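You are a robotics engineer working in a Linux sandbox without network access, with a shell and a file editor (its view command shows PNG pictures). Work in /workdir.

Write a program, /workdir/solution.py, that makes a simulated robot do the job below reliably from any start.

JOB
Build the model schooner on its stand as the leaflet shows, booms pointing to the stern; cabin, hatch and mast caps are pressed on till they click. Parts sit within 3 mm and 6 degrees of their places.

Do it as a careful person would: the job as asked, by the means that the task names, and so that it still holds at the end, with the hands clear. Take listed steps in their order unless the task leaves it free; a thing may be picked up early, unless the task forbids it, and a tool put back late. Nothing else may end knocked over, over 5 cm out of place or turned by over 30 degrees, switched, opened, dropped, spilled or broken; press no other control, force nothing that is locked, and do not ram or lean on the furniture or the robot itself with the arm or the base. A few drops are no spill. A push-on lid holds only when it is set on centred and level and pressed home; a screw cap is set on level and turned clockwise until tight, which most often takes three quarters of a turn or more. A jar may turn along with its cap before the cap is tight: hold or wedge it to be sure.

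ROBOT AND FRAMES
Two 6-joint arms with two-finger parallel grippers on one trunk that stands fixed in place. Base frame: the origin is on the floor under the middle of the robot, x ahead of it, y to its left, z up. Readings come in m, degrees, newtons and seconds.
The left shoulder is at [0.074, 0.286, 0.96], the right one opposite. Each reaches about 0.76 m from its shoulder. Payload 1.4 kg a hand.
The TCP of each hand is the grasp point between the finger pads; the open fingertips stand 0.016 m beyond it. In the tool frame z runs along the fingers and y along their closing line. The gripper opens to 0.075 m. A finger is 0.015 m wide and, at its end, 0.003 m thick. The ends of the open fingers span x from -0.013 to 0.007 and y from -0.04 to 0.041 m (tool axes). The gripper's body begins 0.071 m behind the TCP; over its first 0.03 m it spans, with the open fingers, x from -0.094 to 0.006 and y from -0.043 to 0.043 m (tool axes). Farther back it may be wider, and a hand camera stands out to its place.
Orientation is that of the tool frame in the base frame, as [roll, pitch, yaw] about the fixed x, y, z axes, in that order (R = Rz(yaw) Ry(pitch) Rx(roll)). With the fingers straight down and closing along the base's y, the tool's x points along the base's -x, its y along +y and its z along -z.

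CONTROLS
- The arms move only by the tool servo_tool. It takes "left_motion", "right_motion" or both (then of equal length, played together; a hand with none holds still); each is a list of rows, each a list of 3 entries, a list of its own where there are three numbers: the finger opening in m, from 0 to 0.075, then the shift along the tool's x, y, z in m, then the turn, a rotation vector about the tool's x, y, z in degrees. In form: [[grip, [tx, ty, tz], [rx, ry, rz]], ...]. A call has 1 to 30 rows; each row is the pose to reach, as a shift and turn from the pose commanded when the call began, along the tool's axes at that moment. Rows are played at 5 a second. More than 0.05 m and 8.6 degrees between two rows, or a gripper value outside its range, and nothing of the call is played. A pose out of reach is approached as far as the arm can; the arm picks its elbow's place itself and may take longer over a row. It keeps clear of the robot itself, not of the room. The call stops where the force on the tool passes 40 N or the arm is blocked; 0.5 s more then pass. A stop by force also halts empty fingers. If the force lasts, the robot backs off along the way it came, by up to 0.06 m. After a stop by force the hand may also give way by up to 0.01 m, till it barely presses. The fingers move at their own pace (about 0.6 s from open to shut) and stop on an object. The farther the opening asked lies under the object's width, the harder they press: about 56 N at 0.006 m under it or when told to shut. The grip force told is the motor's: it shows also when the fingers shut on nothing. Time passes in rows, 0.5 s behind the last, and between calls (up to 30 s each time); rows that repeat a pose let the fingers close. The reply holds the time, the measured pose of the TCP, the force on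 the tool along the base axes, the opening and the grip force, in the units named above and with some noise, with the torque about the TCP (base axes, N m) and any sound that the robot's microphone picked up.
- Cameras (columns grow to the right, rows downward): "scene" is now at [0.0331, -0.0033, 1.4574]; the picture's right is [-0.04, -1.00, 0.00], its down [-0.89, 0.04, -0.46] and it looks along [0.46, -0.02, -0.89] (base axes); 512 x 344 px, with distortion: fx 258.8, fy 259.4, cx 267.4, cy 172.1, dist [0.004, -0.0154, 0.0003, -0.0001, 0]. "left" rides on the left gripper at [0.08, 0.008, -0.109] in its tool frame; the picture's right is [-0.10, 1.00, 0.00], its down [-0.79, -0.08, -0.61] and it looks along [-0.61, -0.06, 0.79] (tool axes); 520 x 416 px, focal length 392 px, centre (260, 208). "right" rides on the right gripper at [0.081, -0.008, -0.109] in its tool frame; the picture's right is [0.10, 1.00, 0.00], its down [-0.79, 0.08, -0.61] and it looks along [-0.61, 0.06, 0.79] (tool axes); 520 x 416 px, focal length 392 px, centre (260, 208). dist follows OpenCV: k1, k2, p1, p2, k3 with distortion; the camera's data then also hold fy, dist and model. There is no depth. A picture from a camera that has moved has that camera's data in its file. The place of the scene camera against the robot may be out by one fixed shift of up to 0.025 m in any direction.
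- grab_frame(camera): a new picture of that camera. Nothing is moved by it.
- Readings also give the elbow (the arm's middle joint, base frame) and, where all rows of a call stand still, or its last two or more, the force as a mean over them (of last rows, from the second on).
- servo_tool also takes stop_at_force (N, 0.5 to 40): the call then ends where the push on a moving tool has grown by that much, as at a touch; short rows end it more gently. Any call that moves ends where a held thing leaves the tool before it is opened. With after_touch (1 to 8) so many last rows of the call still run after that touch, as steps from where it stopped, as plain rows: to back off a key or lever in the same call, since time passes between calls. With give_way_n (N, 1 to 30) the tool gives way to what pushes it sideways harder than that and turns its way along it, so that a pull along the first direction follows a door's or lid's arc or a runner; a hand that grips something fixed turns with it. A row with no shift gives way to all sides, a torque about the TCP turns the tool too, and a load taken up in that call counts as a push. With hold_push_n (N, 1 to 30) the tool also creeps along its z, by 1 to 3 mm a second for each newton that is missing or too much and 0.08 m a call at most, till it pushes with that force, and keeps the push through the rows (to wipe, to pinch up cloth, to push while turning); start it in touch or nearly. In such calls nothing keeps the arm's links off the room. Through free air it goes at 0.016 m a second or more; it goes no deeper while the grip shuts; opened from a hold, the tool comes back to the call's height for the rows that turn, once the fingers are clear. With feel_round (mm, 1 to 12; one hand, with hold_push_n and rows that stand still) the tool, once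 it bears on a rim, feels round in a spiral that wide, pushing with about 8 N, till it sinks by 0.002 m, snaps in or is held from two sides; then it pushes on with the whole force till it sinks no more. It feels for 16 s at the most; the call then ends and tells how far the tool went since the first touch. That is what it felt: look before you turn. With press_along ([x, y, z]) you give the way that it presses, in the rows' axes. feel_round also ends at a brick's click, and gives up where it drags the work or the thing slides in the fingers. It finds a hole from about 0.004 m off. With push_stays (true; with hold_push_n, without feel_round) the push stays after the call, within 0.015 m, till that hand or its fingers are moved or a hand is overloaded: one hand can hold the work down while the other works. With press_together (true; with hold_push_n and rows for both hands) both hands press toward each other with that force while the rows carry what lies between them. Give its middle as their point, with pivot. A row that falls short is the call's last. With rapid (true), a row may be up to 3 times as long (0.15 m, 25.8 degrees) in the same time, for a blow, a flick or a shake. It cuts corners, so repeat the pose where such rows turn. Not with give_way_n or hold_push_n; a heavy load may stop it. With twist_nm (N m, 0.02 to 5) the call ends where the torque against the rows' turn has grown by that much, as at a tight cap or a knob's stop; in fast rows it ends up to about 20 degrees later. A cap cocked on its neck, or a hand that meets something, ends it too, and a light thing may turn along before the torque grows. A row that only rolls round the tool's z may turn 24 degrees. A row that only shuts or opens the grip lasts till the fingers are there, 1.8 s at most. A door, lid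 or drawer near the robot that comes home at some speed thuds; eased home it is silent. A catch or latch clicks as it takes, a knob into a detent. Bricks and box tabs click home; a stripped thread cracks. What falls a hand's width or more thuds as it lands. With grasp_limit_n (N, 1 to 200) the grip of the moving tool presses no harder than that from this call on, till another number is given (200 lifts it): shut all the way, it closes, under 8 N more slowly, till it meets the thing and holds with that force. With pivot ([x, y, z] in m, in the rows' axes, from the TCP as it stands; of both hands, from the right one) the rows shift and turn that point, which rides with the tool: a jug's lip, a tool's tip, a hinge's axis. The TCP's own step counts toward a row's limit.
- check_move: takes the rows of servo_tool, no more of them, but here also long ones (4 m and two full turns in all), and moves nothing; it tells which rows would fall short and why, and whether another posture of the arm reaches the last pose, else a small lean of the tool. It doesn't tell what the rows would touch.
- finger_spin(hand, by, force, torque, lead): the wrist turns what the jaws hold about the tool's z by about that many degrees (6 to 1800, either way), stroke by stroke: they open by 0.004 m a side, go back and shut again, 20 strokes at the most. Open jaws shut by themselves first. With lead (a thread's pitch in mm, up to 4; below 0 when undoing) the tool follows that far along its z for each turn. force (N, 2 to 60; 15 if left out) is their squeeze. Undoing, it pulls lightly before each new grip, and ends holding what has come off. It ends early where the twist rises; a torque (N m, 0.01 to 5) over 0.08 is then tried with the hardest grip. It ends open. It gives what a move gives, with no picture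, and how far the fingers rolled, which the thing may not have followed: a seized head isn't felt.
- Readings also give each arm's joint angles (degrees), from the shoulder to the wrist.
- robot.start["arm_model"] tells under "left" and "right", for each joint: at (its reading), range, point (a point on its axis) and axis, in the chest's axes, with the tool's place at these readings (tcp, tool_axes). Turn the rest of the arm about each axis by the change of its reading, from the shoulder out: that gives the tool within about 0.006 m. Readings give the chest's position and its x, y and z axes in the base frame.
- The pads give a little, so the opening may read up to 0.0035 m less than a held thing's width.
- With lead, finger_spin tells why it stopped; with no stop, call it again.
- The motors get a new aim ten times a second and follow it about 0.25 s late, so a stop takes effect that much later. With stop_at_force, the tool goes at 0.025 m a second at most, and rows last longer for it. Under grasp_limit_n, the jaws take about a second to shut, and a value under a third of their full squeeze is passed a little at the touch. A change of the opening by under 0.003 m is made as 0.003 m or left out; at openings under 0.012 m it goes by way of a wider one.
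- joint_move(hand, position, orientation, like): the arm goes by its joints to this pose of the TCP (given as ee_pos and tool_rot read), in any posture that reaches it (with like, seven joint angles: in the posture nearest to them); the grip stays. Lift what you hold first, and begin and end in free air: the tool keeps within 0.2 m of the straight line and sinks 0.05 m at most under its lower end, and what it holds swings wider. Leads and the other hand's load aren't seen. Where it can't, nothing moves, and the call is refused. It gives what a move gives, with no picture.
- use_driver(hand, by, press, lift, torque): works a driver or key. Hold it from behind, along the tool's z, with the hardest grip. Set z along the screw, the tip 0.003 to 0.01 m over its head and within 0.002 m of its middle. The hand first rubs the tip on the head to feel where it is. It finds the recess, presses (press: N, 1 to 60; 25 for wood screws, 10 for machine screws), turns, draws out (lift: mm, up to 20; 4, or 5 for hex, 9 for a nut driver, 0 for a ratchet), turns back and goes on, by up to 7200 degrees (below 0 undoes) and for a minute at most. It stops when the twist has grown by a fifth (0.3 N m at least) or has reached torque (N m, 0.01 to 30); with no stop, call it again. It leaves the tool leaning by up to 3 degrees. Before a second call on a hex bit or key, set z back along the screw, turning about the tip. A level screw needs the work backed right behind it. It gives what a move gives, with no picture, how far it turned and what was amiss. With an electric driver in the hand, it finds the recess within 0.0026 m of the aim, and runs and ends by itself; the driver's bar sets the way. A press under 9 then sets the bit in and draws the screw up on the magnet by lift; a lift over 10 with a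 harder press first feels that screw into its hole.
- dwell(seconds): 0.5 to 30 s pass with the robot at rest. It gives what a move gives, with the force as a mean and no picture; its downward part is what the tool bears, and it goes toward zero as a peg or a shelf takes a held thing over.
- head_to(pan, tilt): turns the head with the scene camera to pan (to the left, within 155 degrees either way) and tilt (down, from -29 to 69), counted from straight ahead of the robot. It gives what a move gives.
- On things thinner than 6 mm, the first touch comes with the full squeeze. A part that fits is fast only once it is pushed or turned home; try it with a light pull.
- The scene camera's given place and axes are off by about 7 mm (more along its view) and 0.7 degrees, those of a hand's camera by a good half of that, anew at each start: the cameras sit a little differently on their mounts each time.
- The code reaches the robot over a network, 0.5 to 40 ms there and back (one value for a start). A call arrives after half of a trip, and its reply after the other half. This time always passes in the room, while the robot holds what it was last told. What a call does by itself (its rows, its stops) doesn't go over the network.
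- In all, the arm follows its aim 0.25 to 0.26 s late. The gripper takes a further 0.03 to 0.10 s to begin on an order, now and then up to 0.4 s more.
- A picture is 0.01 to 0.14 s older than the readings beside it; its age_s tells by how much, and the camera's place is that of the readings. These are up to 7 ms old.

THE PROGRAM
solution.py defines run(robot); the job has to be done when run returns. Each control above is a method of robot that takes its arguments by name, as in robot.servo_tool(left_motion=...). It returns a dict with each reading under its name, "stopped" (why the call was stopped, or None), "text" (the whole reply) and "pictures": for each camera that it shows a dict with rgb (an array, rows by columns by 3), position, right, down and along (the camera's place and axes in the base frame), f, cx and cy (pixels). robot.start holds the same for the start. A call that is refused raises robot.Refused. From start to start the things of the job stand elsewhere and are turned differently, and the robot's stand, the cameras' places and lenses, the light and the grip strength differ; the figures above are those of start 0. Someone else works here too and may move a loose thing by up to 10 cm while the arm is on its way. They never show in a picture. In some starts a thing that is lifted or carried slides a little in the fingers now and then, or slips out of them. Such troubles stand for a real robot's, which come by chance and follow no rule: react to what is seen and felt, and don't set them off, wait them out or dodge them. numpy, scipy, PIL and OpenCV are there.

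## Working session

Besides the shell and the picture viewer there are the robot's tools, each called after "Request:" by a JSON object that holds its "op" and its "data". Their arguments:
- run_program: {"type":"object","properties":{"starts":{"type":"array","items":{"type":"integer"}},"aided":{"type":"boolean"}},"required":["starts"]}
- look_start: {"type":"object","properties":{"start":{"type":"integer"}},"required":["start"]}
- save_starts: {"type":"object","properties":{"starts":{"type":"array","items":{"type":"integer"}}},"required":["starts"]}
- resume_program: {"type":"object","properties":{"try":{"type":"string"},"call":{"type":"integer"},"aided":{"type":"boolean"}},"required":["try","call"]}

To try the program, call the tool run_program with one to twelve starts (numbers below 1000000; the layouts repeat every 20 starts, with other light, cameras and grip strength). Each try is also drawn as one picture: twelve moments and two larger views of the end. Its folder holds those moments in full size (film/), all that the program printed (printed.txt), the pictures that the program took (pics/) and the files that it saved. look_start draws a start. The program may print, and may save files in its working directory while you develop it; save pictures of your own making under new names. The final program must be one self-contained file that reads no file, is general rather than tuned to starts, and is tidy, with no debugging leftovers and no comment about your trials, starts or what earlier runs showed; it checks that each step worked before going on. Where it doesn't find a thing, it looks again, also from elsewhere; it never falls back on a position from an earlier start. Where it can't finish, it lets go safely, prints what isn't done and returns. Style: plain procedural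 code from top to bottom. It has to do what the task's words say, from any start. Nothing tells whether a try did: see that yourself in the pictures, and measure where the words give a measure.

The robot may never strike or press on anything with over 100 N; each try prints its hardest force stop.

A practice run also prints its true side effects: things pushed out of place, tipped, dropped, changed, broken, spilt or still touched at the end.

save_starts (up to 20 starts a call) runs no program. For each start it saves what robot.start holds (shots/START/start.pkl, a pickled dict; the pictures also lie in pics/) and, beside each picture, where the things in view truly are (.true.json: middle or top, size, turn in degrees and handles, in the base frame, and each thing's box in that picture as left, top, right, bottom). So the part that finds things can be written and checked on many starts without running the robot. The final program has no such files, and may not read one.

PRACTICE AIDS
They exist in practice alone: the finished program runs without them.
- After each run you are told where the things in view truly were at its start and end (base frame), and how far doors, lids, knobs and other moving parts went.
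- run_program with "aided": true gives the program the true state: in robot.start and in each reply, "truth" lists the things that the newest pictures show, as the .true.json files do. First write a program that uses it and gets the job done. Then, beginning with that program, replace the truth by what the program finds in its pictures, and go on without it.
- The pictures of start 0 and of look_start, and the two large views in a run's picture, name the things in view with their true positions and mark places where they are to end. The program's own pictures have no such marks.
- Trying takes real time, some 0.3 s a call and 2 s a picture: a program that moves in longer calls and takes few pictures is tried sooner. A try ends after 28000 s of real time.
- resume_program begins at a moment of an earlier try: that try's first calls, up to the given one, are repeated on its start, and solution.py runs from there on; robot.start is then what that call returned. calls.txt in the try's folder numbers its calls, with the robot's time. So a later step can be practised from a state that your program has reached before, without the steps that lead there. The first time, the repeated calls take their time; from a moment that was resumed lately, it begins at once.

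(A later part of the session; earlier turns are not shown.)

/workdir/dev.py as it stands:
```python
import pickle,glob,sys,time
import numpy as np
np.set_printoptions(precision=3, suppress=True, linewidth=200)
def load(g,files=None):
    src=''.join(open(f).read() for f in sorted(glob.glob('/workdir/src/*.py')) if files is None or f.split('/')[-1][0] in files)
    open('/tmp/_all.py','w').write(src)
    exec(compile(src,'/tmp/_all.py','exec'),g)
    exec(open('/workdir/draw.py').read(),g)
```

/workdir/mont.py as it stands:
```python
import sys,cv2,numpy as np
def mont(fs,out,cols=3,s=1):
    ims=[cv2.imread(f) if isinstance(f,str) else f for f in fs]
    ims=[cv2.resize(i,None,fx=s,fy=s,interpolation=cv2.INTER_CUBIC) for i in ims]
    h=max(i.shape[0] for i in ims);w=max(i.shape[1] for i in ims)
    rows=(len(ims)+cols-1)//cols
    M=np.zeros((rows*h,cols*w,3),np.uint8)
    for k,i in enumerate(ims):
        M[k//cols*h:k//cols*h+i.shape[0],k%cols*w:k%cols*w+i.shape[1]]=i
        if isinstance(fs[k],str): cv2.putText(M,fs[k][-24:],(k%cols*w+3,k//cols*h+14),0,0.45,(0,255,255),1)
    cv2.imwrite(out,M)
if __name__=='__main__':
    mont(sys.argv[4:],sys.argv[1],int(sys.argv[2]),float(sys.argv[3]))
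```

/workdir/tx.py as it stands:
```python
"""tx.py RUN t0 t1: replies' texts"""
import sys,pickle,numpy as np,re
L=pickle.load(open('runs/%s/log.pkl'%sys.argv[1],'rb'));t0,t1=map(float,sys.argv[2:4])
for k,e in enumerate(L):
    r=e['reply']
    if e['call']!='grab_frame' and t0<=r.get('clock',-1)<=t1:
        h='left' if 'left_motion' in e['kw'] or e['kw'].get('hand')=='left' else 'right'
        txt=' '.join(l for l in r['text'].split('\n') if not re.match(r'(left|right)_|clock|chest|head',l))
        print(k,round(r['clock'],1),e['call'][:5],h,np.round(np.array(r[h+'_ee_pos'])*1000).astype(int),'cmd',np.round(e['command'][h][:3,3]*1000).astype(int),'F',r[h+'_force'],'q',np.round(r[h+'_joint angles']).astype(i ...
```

```bash
cd /workdir && sed -n 645,682p runs/020_start254/printed.txt | cut -c1-170; grep -n "bad.*helm" runs/020_start254/printed.txt | head -12 | cut -c1-170; echo; grep -n "bad.*helm\|FITTED" runs/020_start252/printed.txt | head -40 | cut -c1-170
```

```text
1665   short row [-97.1 -16.4   2.6  72.4  37.8 -91.8]
Trouble: the left arm didn't get where it was sent
1666 TROUBLE 
1666 mast right legs 1  value 3.1 width 7.5 tilt 19 to [416.7 -16.  837.9]
1676   #297 over mast 0.62/0.96/58 s7 deck 0.75/1.00/124 s1 n11
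1686   #298 left mast 0.79/1.03/60 s3 deck 0.47/0.64/37 s1 n19 bad large 
1686   seen [ 0.5 -0.7  7.4]
1692   #299 left mast 0.59/0.86/66 s3 deck 0.48/0.65/45 s0 n13
1692   seen [ 0.2 -0.8  7.1]
1695   run in 0.9 6.5
1697   run in 2.9 4.1
1697   #300 left mast 0.71/0.96/66 s2 deck 0.49/0.68/42 s0 n13
1697   #301 right mast 0.56/0.90/58 s16 deck 0.71/0.96/120 s1 n11
1697   seen [0.4 2.9 4.3]
1701   run in 0.7 5.4
1703   run in 1.6 6.2
1703   slipped mast None 0.89 0.97 [-0.   0.   0.9  0.   1.  -0.1]
1703   #302 left mast 0.71/0.97/51 s1 deck 0.46/0.63/47 s0 n13
1703   #303 right mast 0.64/0.98/56 s12 deck 0.70/0.94/114 s1 n11
1703   seen [-1.8  0.3  6.8]
1707   run in 0.5 7.0
1707   #304 left mast 0.60/0.88/50 s2 deck 0.46/0.65/45 s0 n13
1707   #305 right mast 0.62/0.96/56 s6 deck 0.71/0.96/120 s1 n11
1707   seen [-0.5 -0.4  7.2]
1712   peck 0 0 [-0.2 -0.1 -9. ]
1712   #306 left mast 0.51/0.68/42 s2 deck 0.49/0.64/45 s1 n13
1712   #307 right mast 0.69/1.02/53 s5 deck 0.73/0.96/108 s2 n10
1712   seen [-0.4  0.4 -9. ]
1716   down 0 [-0.7  0.3  1.2]
1717   down 0 [-0.6  0.3  1.1]
1718   down 1 [0.8 0.4 0.1]
1723   slipped mast None 0.93 1.03 [ 0.  -0.1  0.2 -0.1 -0.1 10.4]
1723   #308 check mast 0.78/1.03/79 s3 deck 0.43/0.59/43 s1 n14 bad small  helm cask
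1723   #309 check mast 0.70/0.99/43 s13 deck 0.68/0.89/114 s3 n11 bad helm cask cask
1723   seat mast [-0.2 -0.1 -0.7 -0.   0.2 -6.6]
1723 FITTED foremast
1723 large gaff right legs 1  value 4.7 width 13.7 tilt 48 to [422.   59.2 866.2]
1738   #310 hover large  0.45/0.74/147 s1 n11 bad white 
282: 916   #154 hover cabin 0.61/0.94/93 s7 n15 bad helm keel
492:1367   #236 left bowspr 0.53/0.82/125 s2 deck 0.74/0.96/172 s2 n17 bad helm
677:1723   #308 check mast 0.78/1.03/79 s3 deck 0.43/0.59/43 s1 n14 bad small  helm cask
678:1723   #309 check mast 0.70/0.99/43 s13 deck 0.68/0.89/114 s3 n11 bad helm cask cask
734:1835   #329 check large  0.57/0.88/164 s2 mast 0.78/1.06/26 s0 n5 bad helm
756:1885   #339 right small  0.54/0.79/80 s3 mast 0.79/0.80/14 s1 n5 bad helm
764:1900   #341 check small  0.59/0.90/142 s4 mast 0.71/0.99/34 s1 n8 bad helm
768:1913   #342 hover jib 0.57/0.82/146 s2 n10 bad large  helm hatch
809:2001   #359 over cap 0.48/0.73/31 s1 mast BAD 0.43/0.51/42 s6 n5 bad helm mast
818:2017   #363 right cap 0.50/0.75/32 s2 mast 0.69/0.70/27 s1 n5 bad helm
822:2020   #365 right cap 0.49/0.74/31 s0 mast 0.68/0.71/28 s1 n5 bad helm
827:2024   #367 right cap 0.44/0.70/31 s0 mast 0.62/0.56/18 s1 n5 bad helm

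125: 470 FITTED keel
183: 593 FITTED red plank
233: 743 FITTED white plank
267: 814 FITTED yellow plank
297: 875 FITTED blue plank
322: 942 FITTED deck
330: 980   #166 left cabin 0.57/0.67/104 s1 deck 0.56/0.82/41 s5 n17 bad bowspr helm
332: 985   #167 left cabin 0.41/0.58/68 s5 deck 0.42/0.74/43 s13 n16 bad tray hatch helm cap cap jib
336: 991   #168 left cabin 0.40/0.60/66 s3 deck 0.44/0.77/43 s5 n16 bad hatch tray helm cask cap jib cap
340: 995   #170 left cabin 0.44/0.53/47 s3 deck 0.47/0.78/43 s5 n13 bad hatch tray helm cap cap stand
349:1009   #172 check cabin 0.48/0.72/73 s1 deck 0.39/0.65/25 s4 n13 bad hatch tray helm cap cap stand
352:1009 FITTED cabin
389:1087 FITTED hatch
463:1275 FITTED helm
513:1383 FITTED bowsprit
543:1437 FITTED port cask
554:1479   #255 left cask 0.51/0.69/27 s2 deck 0.68/0.98/133 s4 n21 bad helm
579:1508 FITTED starboard cask
588:1539   #268 over mast 0.79/0.97/104 s1 deck 0.64/0.88/20 s0 n5 bad helm
589:1547   #269 left mast 0.66/0.95/66 s3 deck 0.68/0.90/134 s3 n19 bad helm
591:1554   #270 left mast 0.64/0.83/54 s1 deck 0.74/0.71/23 s1 n10 bad helm
596:1560   #271 left mast 0.69/0.90/53 s1 deck 0.77/0.74/23 s1 n10 bad helm
597:1560   #272 right mast 0.74/0.93/105 s2 deck 0.61/0.86/29 s0 n5 bad helm
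600:1564   #273 left mast 0.74/0.92/37 s2 deck 0.76/0.71/24 s2 n10 bad helm
601:1564   #274 right mast 0.75/0.93/95 s1 deck 0.68/0.95/53 s0 n6 bad helm blue p
605:1572   #275 check mast 0.75/0.78/105 s1 deck 0.78/0.70/24 s1 n10 bad helm
606:1572   #276 check mast 0.78/1.13/146 s2 deck 0.70/0.97/48 s1 n7 bad helm blue p
608:1572 FITTED main mast
615:1599   #280 over mast 0.77/0.95/104 s1 deck 0.77/1.08/54 s1 n10 bad helm yellow white 
616:1607   #281 left mast 0.61/0.89/77 s1 deck 0.73/0.91/123 s1 n19 bad helm
618:1614   #282 left mast 0.58/0.87/80 s1 deck 0.55/0.71/60 s1 n19 bad helm yellow
621:1618   #283 left mast 0.66/0.96/80 s1 deck 0.54/0.72/60 s1 n19 bad helm white 
622:1618   #284 right mast 0.76/0.94/105 s2 deck 0.80/1.10/66 s1 n10 bad helm yellow white 
626:1624   #285 left mast 0.58/0.85/59 s2 deck 0.53/0.69/60 s2 n19 bad helm
627:1624   #286 right mast 0.70/0.87/91 s1 deck 0.81/1.12/74 s3 n12 bad helm white 
631:1633   #287 check mast 0.66/0.97/133 s3 deck 0.50/0.68/58 s2 n19 bad helm white 
632:1633   #288 check mast 0.84/1.19/141 s2 deck 0.79/1.10/68 s2 n12 bad helm
634:1633 FITTED foremast
662:1696 FITTED large gaff
680:1742   #308 right small  0.60/0.83/81 s3 mast 0.78/1.05/22 s1 n5 bad helm
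```

```bash
cd /workdir && cat src/f_motion.py src/c_arm.py
```

```text
# ---------------------------------------------------------------- moving

RUN_UP = np.array([0.35, 0.6, 0.6, 0.8, 0.9, 0.8]) * DEG
ESCAPES = [(0.04, 0), (0.08, 0), (0.12, 0), (0.16, 0), (0.2, 0), (0, 0.03), (0.04, 0.04), (0, 0.08), (0.1, 0.08)]  # up and back


def leeway(arm, q):
    """How far each joint is from its limit; the wrist also has to stay ahead of the shoulder."""
    reading, upper, lower = q - arm.errors[0], q[..., 1:2], q[..., 1:2] + q[..., 2:3]
    out = UPPER_ARM * np.sin(upper) + FOREARM[0] * np.cos(lower) + FOREARM[2] * np.sin(lower)
    return np.where(out > 0.08, np.minimum(reading - LOWEST, HIGHEST - reading), -1)


def is_cramped(arm, q, margin):
    """Whether the hand comes that near to its own upper arm or to the column under it."""
    if q[2] + q[3] < 70 * DEG:
        return False
    bodies, column = arm_bodies(arm, q, OPEN), (COLUMN, arm.parent.local @ frame(axes=turn(Z * q[0])))
    return gap(bodies[:3] + bodies[-1:], boxed([([bodies[4], column], 0)]), margin, floor=0) < margin


def reach(arm, tool):
    """The joint angles for this pose of the tool, or None."""
    q = joints_for(arm.parent.local, tool)
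    return q if leeway(arm, q).min() > 0 and not is_cramped(arm, q, 0.016) else None


def joints_or_trouble(arm, tool):
    q = reach(arm, tool)
    if q is None:
        raise Trouble("out of the %s arm's reach" % arm.name)
    return q


def tool_at(arm, q):
    return link_poses(arm.parent.local, q)[6]


def load_of(arm):
    return next((thing for thing in world.things if thing.parent is arm), None)


def other_arm(arm):
    return world.arms[OTHER[arm.name]]


def obstacles_for(arm, without=(), other_at=None):
    """All that this arm has to keep clear of, with the other arm where it is or in the given posture."""
    things = [thing for thing in world.things if not any(rides_on(thing, other) for other in (arm, *without))]
    return boxed([(placed(things), 0), (world.fixtures.values(), 0.004), (arm_bodies(other_arm(arm), other_at), 0.025)])


def boxed(groups):
    """Obstacles from groups of bodies, each group with a distance to keep on top."""
    bodies = [body for group, _ in groups for body in group]
    clouds = [carry(pose, shape.cloud) for shape, pose in bodies]
    return Record(bodies=bodies, clouds=clouds, pads=np.array([pad for group, pad in groups for _ in group]),
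                  low=np.array([cloud.min(0) for cloud in clouds]), high=np.array([cloud.max(0) for cloud in clouds]))


def gap(bodies, obstacles, enough=0.05, floor=TABLE, hopeless=-3 * MM):
    """The least distance of these bodies from the table and the obstacles, up to what is enough."""
    least = enough
    for shape, pose in bodies:
        corners = carry(pose, shape.corners)
        low, high = corners.min(0), corners.max(0)
        least = min(least, low[2] - floor)
        apart = np.maximum(obstacles.low - high, low - obstacles.high).max(1) - obstacles.pads
        for k in np.flatnonzero(apart < least):
            if least < hopeless:
                return least
            (other, other_pose), cloud, pad = obstacles.bodies[k], obstacles.clouds[k], obstacles.pads[k]
            near = cloud[(np.maximum(low - cloud, cloud - high) < max(least, 0) + pad).all(1)]
            if len(near):
                least = min(least, clearance(shape, (near - pose[:3, 3]) @ pose[:3, :3]).min() - pad)
            least = min(least, clearance(other, carry(inverse(other_pose) @ pose, shape.cloud)).min() - pad)
    return least


def moving_bodies(arm, q, opening=None):
    """The bodies of the arm and of its load at these joint angles."""
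    bodies = arm_bodies(arm, q, opening)
    return bodies + [(thing.shape, bodies[2][1] @ thing.local) for thing in world.things if thing.parent is arm]


def span(one, two):
    return lengths((one - two) * LEVERS)


def within_limits(arm, q):
    return np.clip(q, LOWEST + arm.errors[0] + DEG, HIGHEST + arm.errors[0] - DEG)


def tightened(corners, is_free):
    """The way with its needless corners left out and the others drawn in."""
    rest, corners = corners[1:], corners[:1]
    while rest:
        skip = next((n for n in range(len(rest) - 1, 0, -1) if is_free(corners[-1], rest[n])), 0)
        corners, rest = corners + [rest[skip]], rest[skip + 1:]
    for share, k in itertools.product((0.6, 0.35, 0.2), range(1, len(corners) - 1)):
        before, corner, after = corners[k - 1:k + 2]
        chord = before + (after - before) * span(before, corner) / (span(before, corner) + span(corner, after))
        nearer = corner + share * (chord - corner)
        if is_free(before, nearer) and is_free(nearer, after):
            corners[k] = nearer
    return corners


def find_way(arm, goal):
    """Corner postures of a free way to the goal, or None: two trees of postures grow from its ends till they meet."""
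    obstacles, start, opening = obstacles_for(arm), arm.q, max(arm.opening, arm.width)
    limits = np.minimum(np.minimum(leeway(arm, start), leeway(arm, goal)), 0) - 1e-9
    ends = [(gap(moving_bodies(arm, end, opening), obstacles, hopeless=-1) - 2 * MM, end) for end in (start, goal)]

    def advance(a, b, margin):
        done, last = 0.0, a
        while done < span(a, b):
            q = a + (b - a) * done / span(a, b)
            needed = min(margin, *(room + 8 * margin * span(q, end) for room, end in ends))
            spare = gap(moving_bodies(arm, q, opening), obstacles, needed + 0.04, hopeless=needed) - needed
            if spare < 0 or (leeway(arm, q) < limits).any() or (span(q, start) > 0.03 and is_cramped(arm, q, 0.012)):
                return last
            done, last = done + 0.6 * spare + 0.005, q
        return b

    def grow(tree, toward, margin):
        branch = tree[span(np.array([branch[-1] for branch in tree]), toward).argmin()]
        tip = advance(branch[-1], toward, margin)
        if tip is toward or span(tip, branch[-1]) > 0.01:
            tree.append(branch + [tip if tip is toward else 0.8 * tip + 0.2 * branch[-1]])
        return tip is toward

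    for margin, rounds in ((0.022, 80), (0.013, 200), (0.005, 500)):
        trees = [[start]], [[goal]]
        for k in range(rounds):
            near, far = trees[k % 2], trees[1 - k % 2]
            if k < 19:
                tool, (up, back) = tool_at(arm, near[0][0]), ESCAPES[(k - 1) // 2]
                aim = joints_for(arm.parent.local, shifted(tool, Z * up - tool[:3, 2] * back))
            else:
                tip = near[world.random.integers(len(near))][-1]
                aim = tip + world.random.uniform() * (PARKED - tip) * (0, 1, 1, 0.5, 0.5, 0) * (k % 3 > 0)
                aim = aim + world.random.normal(size=6) * world.random.uniform(0.02, 0.16) / np.sqrt(LEVERS)
            count = len(near)
            if k:
                grow(near, within_limits(arm, aim), margin)
            if (len(near) > count or not k) and grow(far, near[-1][-1], margin):
                if margin < 0.01: log("  hard way", margin, k)  #D
                return tightened(trees[0][-1] + trees[1][-1][-2::-1], lambda a, b: advance(a, b, margin) is b)
    log("no way", [round(room * 1000) for room, _ in ends], start / DEG, goal / DEG)  #D
    return None


def note_sound(arm, heard):
    """A snap tells that the part at the hand has clicked home, a pop that it has come off again."""
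    parts = [thing for thing in world.things if thing.name in CLICKING and thing.socket]
    for sound in re.findall("click|snap|pop", str(heard)) if parts else ():
        min(parts, key=lambda part: norm(middle_of(part) - pose_of(arm)[:3, 3])).clicked = sound != "pop"


def send(arm, aims):
    """Plays these poses, given as the robot reads them, as rows."""
    for first in range(0, len(aims), 30):
        rows = [inverse(arm.command) @ aim for aim in aims[first:first + 30]]
        rows = [[arm.opening, row[:3, 3].tolist(), (turn_of(row[:3, :3]) / DEG).tolist()] for row in rows]
        reply = note_reply(world.robot.servo_tool(**{arm.name + "_motion": rows}))
        arm.command = aims[first:first + 30][-1]
        note_sound(arm, reply.get("heard"))
        if reply.get("heard"): log("  heard", reply["heard"])  #D
        if "out of reach" in reply["text"]:
            log("  short row", arm.q / DEG)  #D
            arm.synced = False
        if reply["stopped"]:
            for each in world.arms.values():
                each.command, each.synced = read_tool(reply, each.name), False
            for load in filter(None, map(load_of, world.arms.values())) if "left the tool" in reply["stopped"] else ():
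                load.pinched = np.inf
            raise Trouble("the %s arm was stopped: %s" % (arm.name, reply["stopped"]))


def aim_for(arm, q, push):
    """What to ask of the joints so that they rest at q: ahead of it by their friction, by the load and by a push of the tool."""
    effects, torques = joint_effects(q)
    load, point = load_of(arm), Z * 0.016
    if load:
        point, push = carry(load.local, load.shape.centre), push + Z * sum(solid.weight for solid in load.shape.solids)
    extra = effects.T @ np.concatenate([push, np.cross(tool_at(arm, q)[:3, :3] @ point, push)])
    lead = np.where(arm.forward, 1, -1) * (FRICTION[0] + FRICTION[1] * abs(torques)) + arm.trim
    lead += extra * (1 / STIFFNESS + np.maximum(arm.errors[1], 0) * (norm(push) > 4))
    return np.clip(q - (arm.errors * error_terms(arm, q)).sum(0) + lead, LOWEST, HIGHEST)


def play(arm, path, pushes=(0, 0, 0)):
    """Follows a path of true joint angles, with a push for all of it or for each posture."""
    aims, last, asked = [], arm.q, joints_for(SHOULDERS[arm.name], arm.command)
    for q, push in zip(path, np.broadcast_to(pushes, (len(path), 3))):
        back = np.where(arm.forward, last - q, q - last) * LEVERS
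        arm.forward, last = arm.forward ^ (back > 0.45 * MM), np.where((back < 0) | (back > 0.45 * MM), q, last)
        aim = aim_for(arm, q, push)
        step = joint_effects(aim)[0] @ (aim - asked)
        count = math.ceil(max(norm(step[:3]) / 0.042, norm(step[3:]) / (7.2 * DEG), 1))
        aims += [link_poses(SHOULDERS[arm.name], each)[6] for each in np.linspace(asked, aim, count + 1)[1:]]
        asked = aim
    send(arm, aims)


def note_trim(arm, q):
    """Learns from where a slow move through free air has ended how the aim has to be trimmed."""
    arm.trim = np.clip(arm.trim + (q - arm.q) / (1.4 + 0.6 * arm.trims), -3 * DEG, 3 * DEG)
    arm.trims = min(arm.trims + 1, 3)


def sync(arm):
    """Makes the robot's commanded pose known again, by a move of the joints to where the arm is."""
    aim = link_poses(SHOULDERS[arm.name], aim_for(arm, arm.q, np.zeros(3)))[6]
    angles = Rotation.from_matrix(aim[:3, :3]).as_euler("xyz", degrees=True)
    try:
        note_reply(world.robot.joint_move(hand=arm.name, position=aim[:3, 3].tolist(), orientation=angles.tolist()))
        arm.command, arm.synced = aim, True
    except world.robot.Refused:
        log("  sync refused")  #D
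        arm.synced = False


def travel(arm, goal, alone=False):
    """Goes to a posture by a free way; unless it has to manage alone, the other arm is parked if it is in the way."""
    other = other_arm(arm)
    alone, bodies = alone or load_of(other) or is_parked(other), boxed([(arm_bodies(other), 0.025)])
    if not alone and goal is not PARKED and min(gap(moving_bodies(arm, q), bodies, floor=0) for q in np.linspace(goal, arm.q, 5)[:-1]) < 0.02:
        park(other)
    arm.trim, arm.trims = np.zeros(6), 0
    if not arm.synced:
        sync(arm)
    corners, path = find_way(arm, goal), []
    if not corners and not alone and not is_parked(other):
        travel(other, PARKED, True)
        corners = find_way(arm, goal)
    if not corners:
        raise Trouble("no free way for the %s arm" % arm.name)
    for a, b in zip(corners, corners[1:]):
        tools = [tool_at(arm, q) for q in np.linspace(a, b, 6)]
        steps = [step_between(one, two) for one, two in zip(tools, tools[1:])]
        count = math.ceil(5 * max(max(norm(step[:3]) / 0.035, norm(step[3:]) / (6 * DEG)) for step in steps) + 1e-6)
        path += [*np.linspace(a, b, count + 1)[1:], b]
    play(arm, path)
    if span(arm.q, goal) > 0.012:
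        play(arm, [goal] * 3)
    if span(arm.q, goal) > 0.03:
        arm.synced = False
        raise Trouble("the %s arm didn't get where it was sent" % arm.name)


def is_parked(arm):
    return abs(arm.q - PARKED).max() < 5 * DEG


def park(arm):
    if not is_parked(arm):
        travel(arm, PARKED)


def glide(arm, goal, pace=0.01, push=(0, 0, 0)):
    """Moves the tool straight to the goal, by that far a row. Returns the joint angles that it should end with."""
    start = pose_of(arm)
    step = step_between(start, goal)
    count = math.ceil(max(norm(step[:3]) / pace, norm(step[3:]) / (4 * DEG), 1))
    path = [joints_for(arm.parent.local, nudged(start, step * min(1, k / count))) for k in range(1, count + 2)]
    play(arm, path, push)
    return path[-1]


def run_in(arm, goal, back):
    """Comes to the goal from a little way back, so that each joint always runs in from the same side."""
    q = joints_or_trouble(arm, goal)
    run = joints_for(arm.parent.local, shifted(goal, back)) - q
    run = np.maximum(abs(run), RUN_UP) * np.where(run > -0.02 * DEG, 1, -1)
    run *= min(1, *((leeway(arm, q) + 3 * DEG) / abs(run)), 5 * DEG / abs(run).max())
    play(arm, [q + run * share for share in (0.7, 1, 1, 0.6, 0.3, 0.15, 0.06, 0, 0)])
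    note_trim(arm, q)


def set_opening(arm, opening):
    arm.opening = opening
    send(arm, [arm.command] * 2)


# ---------------------------------------------------------------- choosing where to look from

def view_postures(arm, target, distance, count, tilt):
    """Postures in which the camera looks past the fingertips at the target, from about that distance."""
    mount = arm.camera.local
    for _ in range(count):
        yaw, pitch, roll, far, up, side = world.random.uniform(-1, 1, 6)
        axes = turn(Z * yaw * np.pi) @ turn(Y * (pitch + 0.3) * -tilt * DEG) @ turn(X * roll * tilt * 0.7 * DEG) @ DOWN
        sight = mount[:3, :3] @ unit((0.12 * side, -0.2 + 0.1 * up, 1))
        q = reach(arm, frame(target - axes @ (mount[:3, 3] + sight * distance * (1 + 0.12 * far)), axes))
        if q is not None and leeway(arm, q).min() > 3 * DEG:
            yield q


def view_from(arm, q, without=()):
    """What the arm's camera would have before it in this posture."""
    blockers = placed(thing for thing in world.things if not rides_on(thing, arm) and thing not in without)
    own = moving_bodies(arm, q, OPEN)
    return Record(pose=own[2][1] @ arm.camera.local, focal=392, centre=np.array([260, 208]), size=np.array([520, 416]),
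                  blockers=blockers + own[:3] + own[8:] + arm_bodies(other_arm(arm)))


def first_free(arm, postures, avoid=()):
    """The first of these postures that leaves the open hand plenty of room, or None."""
    obstacles = [obstacles_for(arm, other_at=None if load_of(other_arm(arm)) else PARKED), boxed([([PLATFORM, *avoid], 0.02)])]
    return next((q for q in postures if all(gap(moving_bodies(arm, q, OPEN), each) > 0.018 for each in obstacles)), None)


def best_view(arm, things, target, distance, earlier=(), avoid=()):
    """A free posture from which the things show well near the target, from another side than the earlier places, or None."""
    scored = []
    for q in itertools.islice(view_postures(arm, target, distance, 2000, 65), 100):
        amounts = []
        for thing in things:
            view, pose = view_from(arm, q, [thing]), pose_of(thing)
            edges = visible_edges(thing.shape, pose, view)
            amounts.append(edges.weights @ np.exp(-lengths(carry(pose, thing.shape.points[edges.index]) - target) / 0.06))
        sight = view.pose[:3, 3] - target
        fresh = min([1] + [0.1 + norm(np.cross(unit(sight), unit(place - target))) for place in earlier])
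        fresh *= 1 + (len(things) > 1 and in_sight(view_from(arm, q), target[None])[0])
        scored.append((np.prod(amounts) ** (1 / len(things)) * fresh / norm(sight) / (1 + 0.3 * span(q, arm.q)), len(scored), q))
    return first_free(arm, [q for score, _, q in sorted(scored, reverse=True) if score > 0], avoid)


def go_to_see(things, target, distance, earlier=(), avoid=(), arms=None):
    """Brings the camera of an empty hand to where it shows these things. Returns that arm, or None."""
    arms = arms or sorted(world.arms.values(), key=lambda arm: norm(arm.parent.local[:3, 3] - target))
    for factor, arm in itertools.product((1, 1.35, 1.8), arms):
        posture = None if load_of(arm) else best_view(arm, things, target, distance * factor, earlier, avoid)
        if posture is not None:
            arm.opening = OPEN
            travel(arm, posture)
            return arm
    return None


# ---------------------------------------------------------------- the arms

HANDS = ("left", "right")
SIDE = {"left": 1, "right": -1}
OTHER = {"left": "right", "right": "left"}
SHOULDERS = {hand: frame((0.06, 0.3 * SIDE[hand], 0.96)) for hand in HANDS}
UPPER_ARM, FOREARM, WRIST = 0.264, (0.245, 0, 0.06), 0.074
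JOINTS = [((0, 0, 0), Z), ((0.02, 0, 0), Y), ((0, 0, UPPER_ARM), Y), (FOREARM, Y), ((WRIST, 0, 0), Z), ((0, 0, 0), X)]
FLANGE = frame((0.1664, 0, -0.044), turn(Y * 90 * DEG))
LOWEST, HIGHEST = np.array([[-100, -70, -62, -84, -84, -114], [100, 110, 80, 84, 84, 114]]) * DEG
LEVERS = np.array([0.55, 0.55, 0.45, 0.27, 0.2, 0.12])
MASSES = [(1, 1.47, (0, 0, 0.132)), (2, 0.98, (0.122, 0, 0.03)), (3, 0.87, (0.066, 0, 0)), (5, 0.8, (0.075, 0, -0.012))]
STIFFNESS = np.array([80, 80, 80, 10, 10, 10])  # newton metres per radian
FRICTION = np.array([[0.16, 0.17, 0.08, 0.12, 0.34, 0.18],  # how far a joint trails its aim, in degrees
                     [0, 0.048, 0.035, 0.1, 0.1, 0]]) * DEG  # and how much more for each newton metre that it bears
PARKED = np.array([0, -25, 5, 35, 0, 0]) * DEG
DOWN = turn(Y * np.pi)
OPEN = 0.075


def camera_mount(hand):
    along = unit((-0.61, -0.0598 * SIDE[hand], 0.79))
    right = unit(np.cross(np.cross(along, (-0.0975 * SIDE[hand], 0.9952, 0)), along))
    return frame((0.08, 0.008 * SIDE[hand], -0.109), np.array([right, np.cross(along, right), along]).T)


def link_poses(base, q):
    """The poses of the six links and of the tool."""
    poses = [base]
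    for (offset, axis), angle in zip(JOINTS, q):
        poses.append(poses[-1] @ frame(offset, turn(axis * angle)))
    return [*poses[1:], poses[-1] @ FLANGE]


def joints_for(base, tool):
    """The joint angles for a pose of the tool, or for many; beyond its reach the arm is stretched toward it."""
    x, y, z, _ = np.moveaxis(inverse(base) @ tool @ inverse(FLANGE), (-2, -1), (0, 1))
    yaw = np.arctan2(y[3], x[3])
    ahead, aside = np.cos(yaw) * x + np.sin(yaw) * y, np.cos(yaw) * y - np.sin(yaw) * x
    pitch = np.arctan2(-z[0], ahead[0])
    out, up = ahead[3] - JOINTS[1][0][0] - WRIST * np.cos(pitch), z[3] + WRIST * np.sin(pitch)
    length = math.hypot(*FOREARM)
    bend = np.arccos(np.clip((out ** 2 + up ** 2 - UPPER_ARM ** 2 - length ** 2) / (2 * UPPER_ARM * length), -1, 1))
    shoulder = np.arctan2(out, up) - np.arctan2(length * np.sin(bend), UPPER_ARM + length * np.cos(bend))
    elbow = bend - math.atan2(FOREARM[0], FOREARM[2])
    return np.stack([yaw, shoulder, elbow, wrap(pitch - shoulder - elbow),
                     np.arctan2(aside[0], np.hypot(aside[1], aside[2])), np.arctan2(-aside[2], aside[1])], -1)


def joint_effects(q):
    """How each joint nudges the tool, and the weight that each joint bears."""
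    poses = link_poses(np.eye(4), q)
    axes = np.array([pose[:3, :3] @ axis for pose, (_, axis) in zip(poses, JOINTS)])
    points = np.array([pose[:3, 3] for pose in poses[:6]])
    across = np.cross(axes, 9.81 * Z)
    torques = sum((np.arange(6) <= link) * mass * dots(carry(poses[link], centre) - points, across) for link, mass, centre in MASSES)
    return np.vstack([np.cross(axes, poses[6][:3, 3] - points).T, axes.T]), torques


def finger_bodies(side, opening=0.0):
    levels = [(16, -5, 0, 0, 2.7), (-11, -32, 0, 1.2, 7.6), (-47, -70, 3, 6, 22.6), (-64, -94, 4, 6, 25)]
    sections = [np.array([(7, front, z), (7, outer, z), (heel, back, z), (heel, outer, z)]) + Y * opening / 2
                for z, heel, front, back, outer in levels]
    return [(np.vstack(pair) * (1, side, 1), "black") for pair in zip(sections, sections[1:])]


def block(xs, ys, zs, step=15):
    return make_shape([(box(xs, ys, zs), "black")], step=step)


FINGERS = {side: make_shape(finger_bodies(side), step=5) for side in (1, -1)}
OPEN_FINGERS = make_shape(finger_bodies(1, OPEN / MM) + finger_bodies(-1, OPEN / MM), creases=False)
OPEN_FINGERS.shares *= OPEN_FINGERS.points[:, 2] > -44 * MM
PALM = block((-94, 9), (-45, 45), (-100, -62))
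MOTOR = block((-82, -6), (-38, 38), (-200, -100))
CAMERA_STALK = {hand: block((0, 101), (8 * SIDE[hand] - 15, 8 * SIDE[hand] + 15), (-138, -99)) for hand in HANDS}
LINKS = {1: block((-35, 35), (-45, 45), (0, 300), 30), 2: block((-35, 280), (-42, 42), (0, 95), 30),
         3: block((-35, 108), (-45, 45), (-38, 85), 30)}
COLUMN = block((-55, 55), (-55, 55), (-95, 60), 30)
PLATFORM = (block((-200, 168), (-424, 424), (800, 867), 12), np.eye(4))


def gripper(tool, opening):
    """The fingers and the palm of a hand, as (shape, pose) pairs."""
    return [(FINGERS[side], tool @ frame(Y * side * opening / 2)) for side in (1, -1)] + [(PALM, tool)]
```

```bash
cd /workdir && export OMP_NUM_THREADS=1 OPENBLAS_NUM_THREADS=1; cat shv.py | head -30; python shv.py 1 3 020_start254 296 298 306 307 308 309; python tx.py runs/020_start254 1644 1668 | cut -c1-330
```

```text
"""shv.py RUN scale cols n[:half] ...  -> v/a.png (overlay of the believed state on logged pictures)"""
import dev;dev.load(globals());from dev import *
from mont import mont
def shot_view(s):
    v=make_view(dict(rgb=s['rgb'] if s['rgb'].ndim==3 else cv2.imdecode(s['rgb'],1),f=s['focal'],cx=s['centre'][0]+.5,cy=s['centre'][1]+.5,position=s['pose'][:3,3],right=s['pose'][:3,0],down=s['pose'][:3,1],along=s['pose'][:3,2]))
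    v.own=[]
    for h,(base,q,w) in s['arms'].items():
        b=arm_bodies(Record(parent=Record(local=base),name=h,q=q,width=w));v.own+=b[:3] if h==s['hand'] else b
    return v
def draw(s,scale,half=None,bare=False):
    v=shot_view(s);T=[(SHAPES[n],p,m) for n,p,m in s['things']];main=[t for t in T if t[2]] or T[:1]
    crop=None
    if half: c=np.clip(project(v,carry(main[0][1],main[0][0].centre*(.3 if main[0][0].radius>.04 else 1))),half,v.size-half);crop=(c[0]-half,c[1]-half,c[0]+half,c[1]+half)
    im=overlay(v,[],scale,crop,flip=False);x0,y0=(int(crop[0]),int(crop[1])) if crop else (0,0)
    for t in ([] if bare else T):
        v.blockers=v.own+[u[:2] for u in T if u is not t]
        for p in (visible_edges(t[0],t[1],v).pixels-(x0,y0)+.5)*scale-.5: cv2.circle(im,(int(p[0]*8),int(p[1]*8)),7,(0,255,0) if t[2] else (255,0,255),-1,cv2.LINE_AA,3)
    if s['hand']!='scene': im=np.ascontiguousarray(im[::-1,::-1])
    cv2.putText(im,'%d %s %s'%(s['n'],s['what'],s['thing']),(3,12),0,.42,(0,255,255),1);return im
if __name__=='__main__':
    ims=[];scale=float(sys.argv[1]);cols=int(sys.argv[2])
    for a in sys.argv[3:]:
        if '_start' in a: S={s['n']:s for s in pickle.load(open('runs/'+a+'/shots.pkl','rb'))};continue
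        n,*h=a.rstrip('b').split(':');ims.append(draw(S[int(n)],scale,int(h[0]) if h else None,a.endswith('b')))
    mont(ims,'v/a.png',cols)Traceback (most recent call last):
  File "/workdir/tx.py", line 3, in <module>
    L=pickle.load(open('runs/%s/log.pkl'%sys.argv[1],'rb'));t0,t1=map(float,sys.argv[2:4])
                  ~~~~^^^^^^^^^^^^^^^^^^^^^^^^^^^^^^^^^^^^
FileNotFoundError: [Errno 2] No such file or directory: 'runs/runs/020_start254/log.pkl'
```

View /workdir/v/a.png

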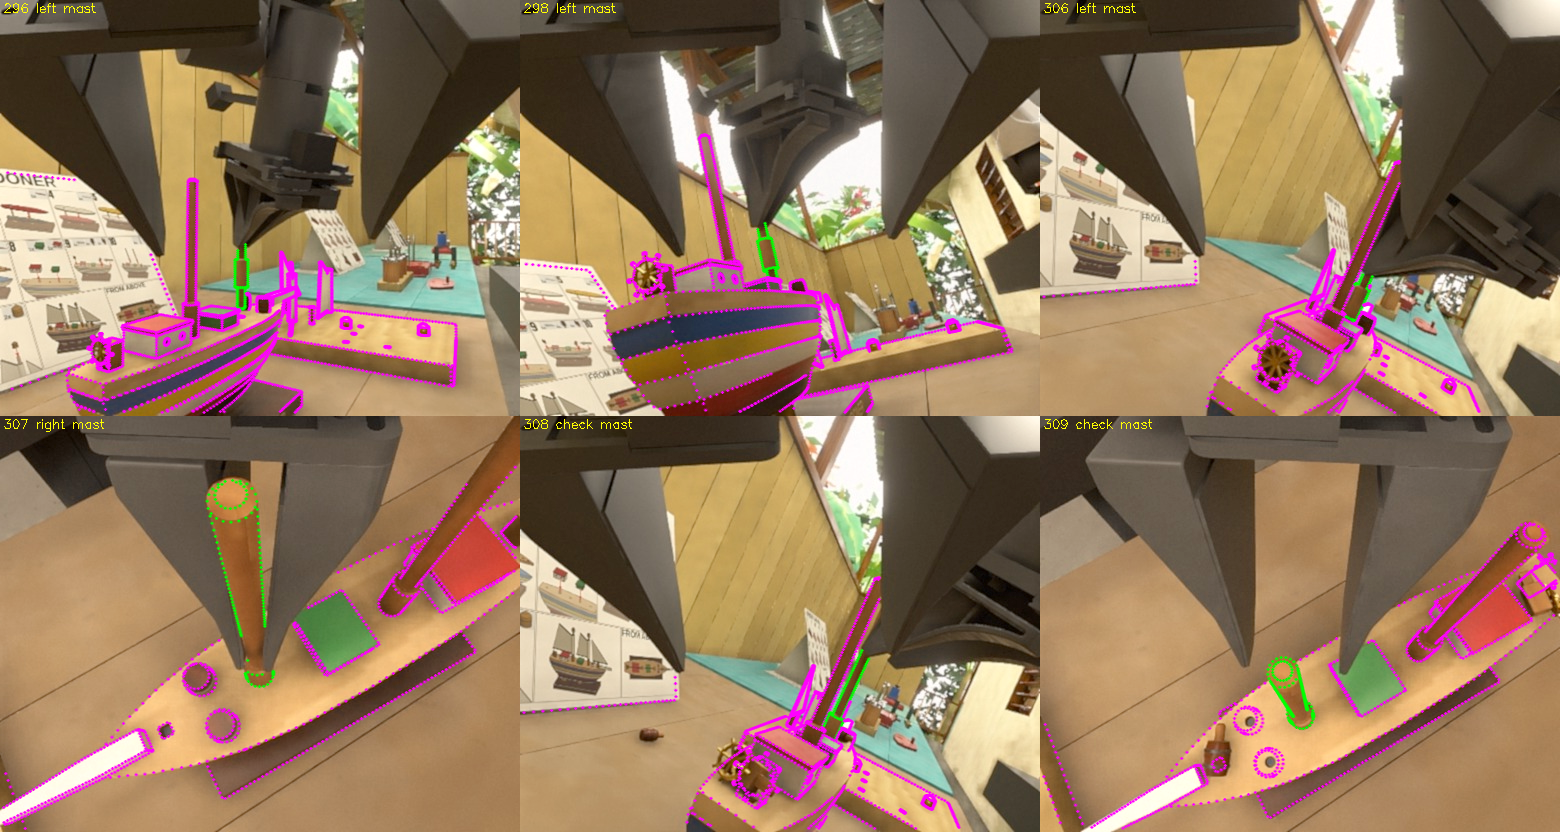

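```bash
cd /workdir && export OMP_NUM_THREADS=1 OPENBLAS_NUM_THREADS=1; python tx.py 020_start254 1708 1724 | cut -c1-600; echo; python tx.py 020_start254 1644 1668 | cut -c1-420
```

```text
848 1712.2 servo right [414  -6 906] cmd [416 -10 916] F [-0.6, -0.1, 0.6] q [ 52  42   0  69  68 109 -91] w 0.0066 right joints allow a turn about the tool's z of: [210.0, -20.0]
851 1716.3 servo right [414  -6 895] cmd [413  -7 900] F [-0.8, -0.5, 3.0] q [ 52  43   0  71  66 110 -90] w 0.0066 right joints allow a turn about the tool's z of: [210.0, -20.0]
852 1717.4 servo right [415  -8 895] cmd [411  -7 882] F [1.2, 2.0, 5.2] q [ 52  43   0  71  66 110 -90] w 0.0066 right joints allow a turn about the tool's z of: [210.0, -20.0]
853 1718.5 servo right [414  -7 894] cmd [412  -9 881] F [0.4, 0.6, 6.9] q [ 52  43   0  71  66 109 -90] w 0.0066 right joints allow a turn about the tool's z of: [210.0, -20.0]
854 1719.4 servo right [414  -8 895] cmd [407  -9 869] F [-1.8, -3.6, 0.9] q [ 52  43   0  71  66 110 -90] w 0.0066 right joints allow a turn about the tool's z of: [210.0, -20.0]
855 1720.6 servo right [414  -8 895] cmd [413  -9 887] F [-1.9, -2.7, 1.6] q [ 52  43   0  71  66 110 -90] w 0.0316 right joints allow a turn about the tool's z of: [210.0, -20.0]
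856 1722.9 servo right [400   3 939] cmd [413  -9 887] F [0.5, -0.7, -0.6] q [ 54  42   0  62  77 109 -88] w 0.0316 right joints allow a turn about the tool's z of: [50.0, -30.0]

817 1654.3 servo left [  85   -4 1137] cmd [292 207 943] F [0.5, 0.3, -0.8] q [ 93 -22   0  98  64 119  94] w 0.0747 left hand out of reach, approached as far as the arm can: row 25 (row 25: the arm would meet the rob
818 1655.6 servo left [ 100   20 1049] cmd [ 130    6 1032] F [0.0, -1.5, 1.2] q [ 95 -24   0 116  58 127  92] w 0.0747 left joints allow a turn about the tool's z of: [50.0, -10.0]
819 1656.7 servo left [ 100   20 1046] cmd [163  44 955] F [-0.5, -1.2, 0.7] q [ 95 -24   0 117  58 127  91] w 0.0747 left joints allow a turn about the tool's z of: [50.0, -10.0]
820 1657.5 joint left [ 101   20 1046] cmd [163  44 952] F [-0.7, -0.9, 3.0] q [ 95 -24   0 117  58 127  91] w 0.0747 
821 1659.4 servo left [ 100    4 1083] cmd [ 102   20 1043] F [0.5, 0.7, -1.2] q [ 94 -21   0 108  61 125  92] w 0.0747 left hand out of reach, approached as far as the arm can: row 2 (row 2: the arm would meet the robot
822 1660.3 servo left [  79   26 1050] cmd [ 397  254 1286] F [0.5, -0.4, 1.4] q [101 -21   0 112  66 130  98] w 0.0747 left hand out of reach, approached as far as the arm can: row 2 (row 2: the arm would meet the robot
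823 1661.4 servo left [  81   28 1049] cmd [ 399  295 1250] F [-0.6, -0.7, 0.3] q [101 -21   0 112  67 130  98] w 0.0747 left joints allow a turn about the tool's z of: [0.0, -10.0]
824 1662.2 joint left [  84   28 1050] cmd [ 399  295 1254] F [-0.4, -0.6, 0.4] q [100 -21   0 112  67 130  98] w 0.0747 
825 1664.7 servo left [  85   -4 1138] cmd [  86   27 1052] F [0.7, 1.0, -3.6] q [ 97 -17   0  93  70 125  91] w 0.0747 left hand out of reach, approached as far as the arm can: row 3 (row 3: the arm would meet the robot
826 1665.8 servo left [  85   -4 1139] cmd [ 399  295 1250] F [-0.1, 1.0, -2.2] q [ 97 -17   0  93  70 125  91] w 0.0747 left joints allow a turn about the tool's z of: [40.0, 0.0]
827 1666.6 joint left [  85   -4 1140] cmd [ 399  295 1250] F [-0.7, -0.8, -0.2] q [ 97 -17   0  93  70 125  91] w 0.0747 
```

```bash
cd /workdir && export OMP_NUM_THREADS=1 OPENBLAS_NUM_THREADS=1; sed -n 440,556p runs/020_start252/printed.txt | cut -c1-150
```

```text
1230   peck 2 0 [-1.9  0.9 -0.6]
1232   peck 2 2.5 [-2.7  0.6 -1.9]
1232   #209 left helm 0.28/0.47/30 s3 deck BAD 0.38/0.61/40 s6 n7 bad deck
1232   #210 right helm 0.36/0.55/33 s3 deck 0.58/0.81/18 s2 n3
1232   seen [-1.6  1.6 -1. ]
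1237   run in 0.7 4.9
1240   run in 1.4 3.0
1242   run in 0.6 7.4
1244   run in 1.2 5.2
1246   run in 0.6 8.2
1249   run in 0.6 6.3
1252   peck 3 0 [-4.   3.  -4.9]
1253   peck 3 2.5 [-1.1  2.2 -7.2]
1253   #211 left helm BAD 0.24/0.21/10 s0 deck BAD 0.42/0.56/40 s5 n7 bad deck
1253   #212 right helm BAD 0.17/0.30/24 s6 deck 0.71/0.96/22 s2 n3
1253   seen [-1.1  2.3 -6.4]
1256   down 0 [-0.9  1.1  2.9]
1257   down 1 [-1.6  1.7 -0. ]
1261   #213 check helm BAD 0.22/0.27/30 s2 deck 0.45/0.67/40 s5 n7
1261   #214 check helm 0.26/0.41/29 s3 deck 0.71/0.95/20 s1 n3
1271   #215 check helm BAD 0.18/0.29/47 s4 deck 0.73/1.02/65 s4 n7 bad white 
1275   #216 check helm BAD 0.08/0.17/49 s0 deck 0.71/0.98/75 s2 n8
1275   seat helm [ 0.2  0.1  0.2 -0.3  0.3 -0.3]
1275 FITTED helm
1275 bowsprit right legs 2  value 14.6 width 68.0 tilt 28 to [ 461.  -106.9  837.6]
1285   #217 hover bowspr 0.61/0.96/135 s2 n8
1288   #218 hover bowspr 0.64/0.98/132 s1 n7
1291   grip miss [0.1 0.4 0.6]
1293   width 66.7 of 68.0 moved [1.9 0.3 0.1]
1294   #219 lifted bowspr 0.53/0.87/129 s9 n6
1302   #220 over bowspr 0.71/1.04/128 s7 deck 0.64/0.97/105 s3 n4
1310   slipped bowsprit None 0.73 0.81 [-0.4 -0.1 -0.5 -0.1 -3.6  0.2]
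1310   #221 left bowspr 0.62/0.81/130 s1 deck 0.56/0.80/86 s1 n12 bad jib
1310   seen [-0.5 -1.2  9.1]
1314   #222 left bowspr 0.65/0.83/145 s1 deck 0.60/0.85/78 s2 n8
1314   seen [-0.7 -1.2  9.2]
1317   run in 1.4 5.5
1319   run in 0.6 6.3
1319   #223 left bowspr 0.63/0.85/144 s1 deck 0.61/0.86/76 s1 n8
1319   #224 right bowspr 0.55/0.90/130 s13 deck 0.67/1.00/99 s1 n4
1319   seen [-0.6 -0.6  6.3]
1323   peck 0 0 [-1.  -0.1 -2.2]
1325   peck 0 2.5 [  0.6   0.4 -10.3]
1325   #225 left bowspr 0.69/0.94/131 s3 deck 0.66/0.90/58 s4 n7
1325   #226 right bowspr 0.59/0.94/120 s6 deck 0.57/0.90/92 s5 n3
1325   seen [-0.1  0.4 -9.3]
1326   down 0 [-0.1 -0.8 -0. ]
1330 bowsprit right legs 1  value 4.5 width 9.5 tilt 6 to [ 460.3 -106.8  837.6]
1341   #227 hover bowspr 0.63/0.97/91 s7 n12
1344   #228 hover bowspr 0.70/1.03/90 s6 n11 bad keel
1347   grip miss [ 0.7 -0.7 -0.6]
1348   width 6.6 of 9.5 moved [-0.3  0.5  0.4]
1350   #229 lifted bowspr 0.65/0.81/31 s2 n11 bad keel
1355   #230 over bowspr 0.77/1.06/34 s3 deck unseen n2
1362   #231 left bowspr 0.44/0.70/64 s2 deck 0.55/0.79/62 s4 n14
1362   seen [-1.  -0.5  8.2]
1367   #232 left bowspr 0.48/0.73/82 s2 deck 0.63/0.85/67 s0 n17 bad keel
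1367   seen [-1.6 -0.7  8.4]
1370   run in 1.7 4.0
1372   run in 0.4 4.2
1372   #233 left bowspr 0.45/0.70/82 s1 deck 0.63/0.88/67 s0 n17
1372   #234 right bowspr 0.65/0.95/34 s1 deck unseen n2
1372   seen [-0.2  0.3  4.2]
1376   peck 0 0 [ 0.7  2.1 -2.7]
1377   peck 0 2.5 [  0.3  -0.9 -10.3]
1377   #235 left bowspr 0.44/0.73/43 s1 deck 0.65/0.72/59 s14 n17
1377   #236 right bowspr 0.78/1.07/34 s2 deck unseen n2
1377   seen [  0.7  -1.4 -10.1]
1379   down 0 [ 0.6  0.3 -1.1]
1383   slipped bowsprit None 0.78 0.87 [ 0.  -0.  -1.3 -0.4  0.3 -0.6]
1383   #237 check bowspr 0.54/0.87/68 s2 deck 0.74/0.84/59 s1 n18
1383   #238 check bowspr 0.69/1.04/93 s10 deck 0.46/0.79/62 s2 n4
1383   seat bowsprit [-0.6  0.3 -1.  -0.2 -0.6  0.3]
1383 FITTED bowsprit
1383 cask right legs 1  value 3.5 width 13.7 tilt 12 to [475.1 -61.6 837.6]
1392   #239 hover cask 0.68/0.83/30 s7 n5
1394   #240 hover cask 0.55/0.74/30 s4 n6
1397   grip miss [-0.3 -1.6 -0. ]
1400   grip miss [ 0.7 -0.7  0.2]
1401   width 12.2 of 13.7 moved [-0.6 -0.  -0.3]
1403   #241 lifted cask 0.64/0.81/20 s3 n5
1412   #242 over cask 0.63/0.79/20 s1 deck 0.72/1.00/75 s1 n5
1421   slipped stand None 0.8 0.88 [ 0.1 -0.1  0.  -0.1 -0.  -0.1]
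1421   #243 left cask 0.44/0.56/41 s4 deck 0.51/0.62/48 s4 n15
1421   seen [ 1.7 -0.2 10.6]
1424   slipped stand None 0.8 0.87 [-0.  -0.2  0.   0.  -0.  -0. ]
1424   #244 left cask 0.45/0.58/35 s2 deck 0.59/0.69/48 s0 n13
1424   seen [ 1.7 -0.3 10.7]
1427   run in 0.5 5.6
1427   slipped stand None 0.78 0.87 [ 0.5 -0.   0.  -0.  -0.   0.3]
1427   #245 left cask 0.36/0.45/31 s2 deck 0.55/0.62/49 s0 n13
1427   #246 right cask 0.64/0.82/20 s2 deck 0.72/1.01/73 s4 n5
1427   seen [-0.8  0.4  5.8]
1431   peck 0 0 [-0.2 -0.3 -8.2]
1431   slipped stand None 0.82 0.89 [ 0.2  0.   0.  -0.  -0.   0.4]
1431   #247 left cask unseen deck 0.41/0.67/49 s1 n12
1431   #248 right cask 0.69/0.84/19 s1 deck 0.67/0.96/66 s0 n5
1431   seen [-0.3 -0.2 -8.1]
1433   down 0 [-0.  -0.4  0. ]
1437   slipped cask None 0.7 0.87 [  0.1  -0.    0.1  -0.    0.9 -11.4]
1437   #249 check cask 0.76/0.87/25 s5 deck 0.44/0.69/47 s3 n13
1437   #250 check cask 0.73/0.94/31 s2 deck 0.71/1.01/79 s1 n6
1437   seat cask [-0.  -0.2  0.1  1.2  0.   4.4]
1437 FITTED port cask
1437 cask right legs 1  value 3.5 width 13.7 tilt 19 to [451.8 -60.3 837.9]
1437   hard way 0.005 21
1452   #251 hover cask 0.75/0.96/46 s2 n3
1454   #252 hover cask 0.74/0.98/47 s1 n3
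1458   grip miss [ 1.6 -1.5  2. ]
1460   grip miss [-1.2 -0.9 -1.2]
1462   grip miss [-0.4  0.6 -1.4]
1464   width 12.2 of 13.7 moved [ 2.  -1.2  1.3]
1465   #253 lifted cask 0.58/0.74/35 s5 n3
1471   #254 over cask 0.52/0.71/35 s3 deck 0.69/1.03/135 s2 n13 bad keel
1479   #255 left cask 0.51/0.69/27 s2 deck 0.68/0.98/133 s4 n21 bad helm
1479   seen [0.2 0.1 8.4]
1482   #256 left cask 0.54/0.73/40 s3 deck 0.32/0.58/40 s1 n20
```

```bash
cd /workdir && export OMP_NUM_THREADS=1 OPENBLAS_NUM_THREADS=1; sed -n 389,440p runs/020_start252/printed.txt | cut -c1-150; python shv.py 3 4 020_start252 199:60 200:60 201:60 202:60 203:60 204:60 205:60 206:60 211:60 212:60 214:60 215:60
```

```text
1087 FITTED hatch
1100   slipped bowsprit None 0.09 0.81 [-19.9 -23.1  -0.1  -0.    0.   10.8]
1100   #189 confirm bowspr 0.47/0.81/143 s35 n14
1106   #190 survey n16 bad cap white  keel
1108   #191 survey n12 bad keel
1116   #192 survey n5
1132   inspect bowsprit [ 340.3 -168.2  746.1] #193 #194 bowsprit 0.67/1.02/86 bowsprit 0.57/0.90/64
1132 THINGS missing [] off ('stand',) ('mast',) ('mast',) ('jib',) ('small ',) ('large ',) ('cap',) ('cap',) ('cask',) ('cask',) ('helm',) ('bowspr',)
1132 helm right legs 1  value 8.5 width 20.8 tilt 40 to [473.6 119.1 837.6]
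1143   slipped helm None 0.65 0.8 [ 0.  -0.   0.3  0.5  1.6 -3. ]
1143   #195 hover helm 0.54/0.80/56 s2 n8
1147   #196 hover helm 0.38/0.65/56 s4 n8
1150   grip miss [2.1 1.2 0.8]
1152   grip miss [-0.8 -0.3 -1.3]
1155   grip miss [1.3 0.5 1.2]
1156   width 18.2 of 20.8 moved [-0.3 -0.6 -1.4]
1158   #197 lifted helm 0.48/0.70/65 s1 n8
1169   #198 over helm 0.51/0.76/65 s1 deck 0.72/0.98/21 s2 n3
1177   #199 left helm 0.50/0.77/51 s3 deck 0.37/0.61/59 s2 n14 bad jib
1177   seen [-1.5  0.1 12.2]
1181   #200 left helm 0.46/0.69/50 s1 deck 0.51/0.75/40 s6 n7
1181   seen [-1.6 -0.  12.4]
1184   run in 0.9 -2.0
1186   run in 1.0 6.6
1186   #201 left helm 0.52/0.77/49 s1 deck 0.46/0.68/40 s3 n7
1186   #202 right helm 0.47/0.72/56 s1 deck 0.85/1.01/12 s2 n3
1186   seen [ 1.  -0.3  6.8]
1189   run in 1.1 4.6
1192   run in 0.5 6.7
1192   #203 left helm 0.49/0.73/50 s0 deck 0.46/0.69/40 s3 n7
1192   #204 right helm 0.48/0.73/57 s0 deck 0.81/0.98/12 s2 n3
1192   seen [ 0.6 -0.4  6.9]
1196   peck 0 0 [-2.5  2.2 -1.2]
1198   peck 0 2.5 [-1.9  2.4 -2. ]
1198   slipped helm None 0.6 0.73 [-0.9 -0.  -1.4  0.2  4.1  0.2]
1198   #205 left helm 0.49/0.73/32 s2 deck BAD 0.32/0.56/40 s4 n7 bad deck
1198   #206 right helm 0.41/0.60/39 s10 deck 0.73/0.95/15 s1 n3
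1198   seen [-1.7  3.   1.3]
1203   run in 1.9 3.3
1205   run in 0.1 8.4
1208   peck 1 0 [-3.6  3.9  1.4]
1210   peck 1 2.5 [-6.5  4.7 -1.5]
1210   #207 left helm 0.25/0.51/32 s5 deck BAD 0.38/0.62/40 s7 n7 bad deck
1210   #208 right helm 0.26/0.48/39 s8 deck 0.61/0.82/16 s0 n3
1210   seen [-6.5  4.5 -0.2]
1215   run in 1.2 6.5
1218   run in 1.2 6.7
1220   run in 0.7 5.1
1222   run in 1.0 6.9
1225   run in 1.0 5.5
1227   run in 1.0 6.8
1230   peck 2 0 [-1.9  0.9 -0.6]
```

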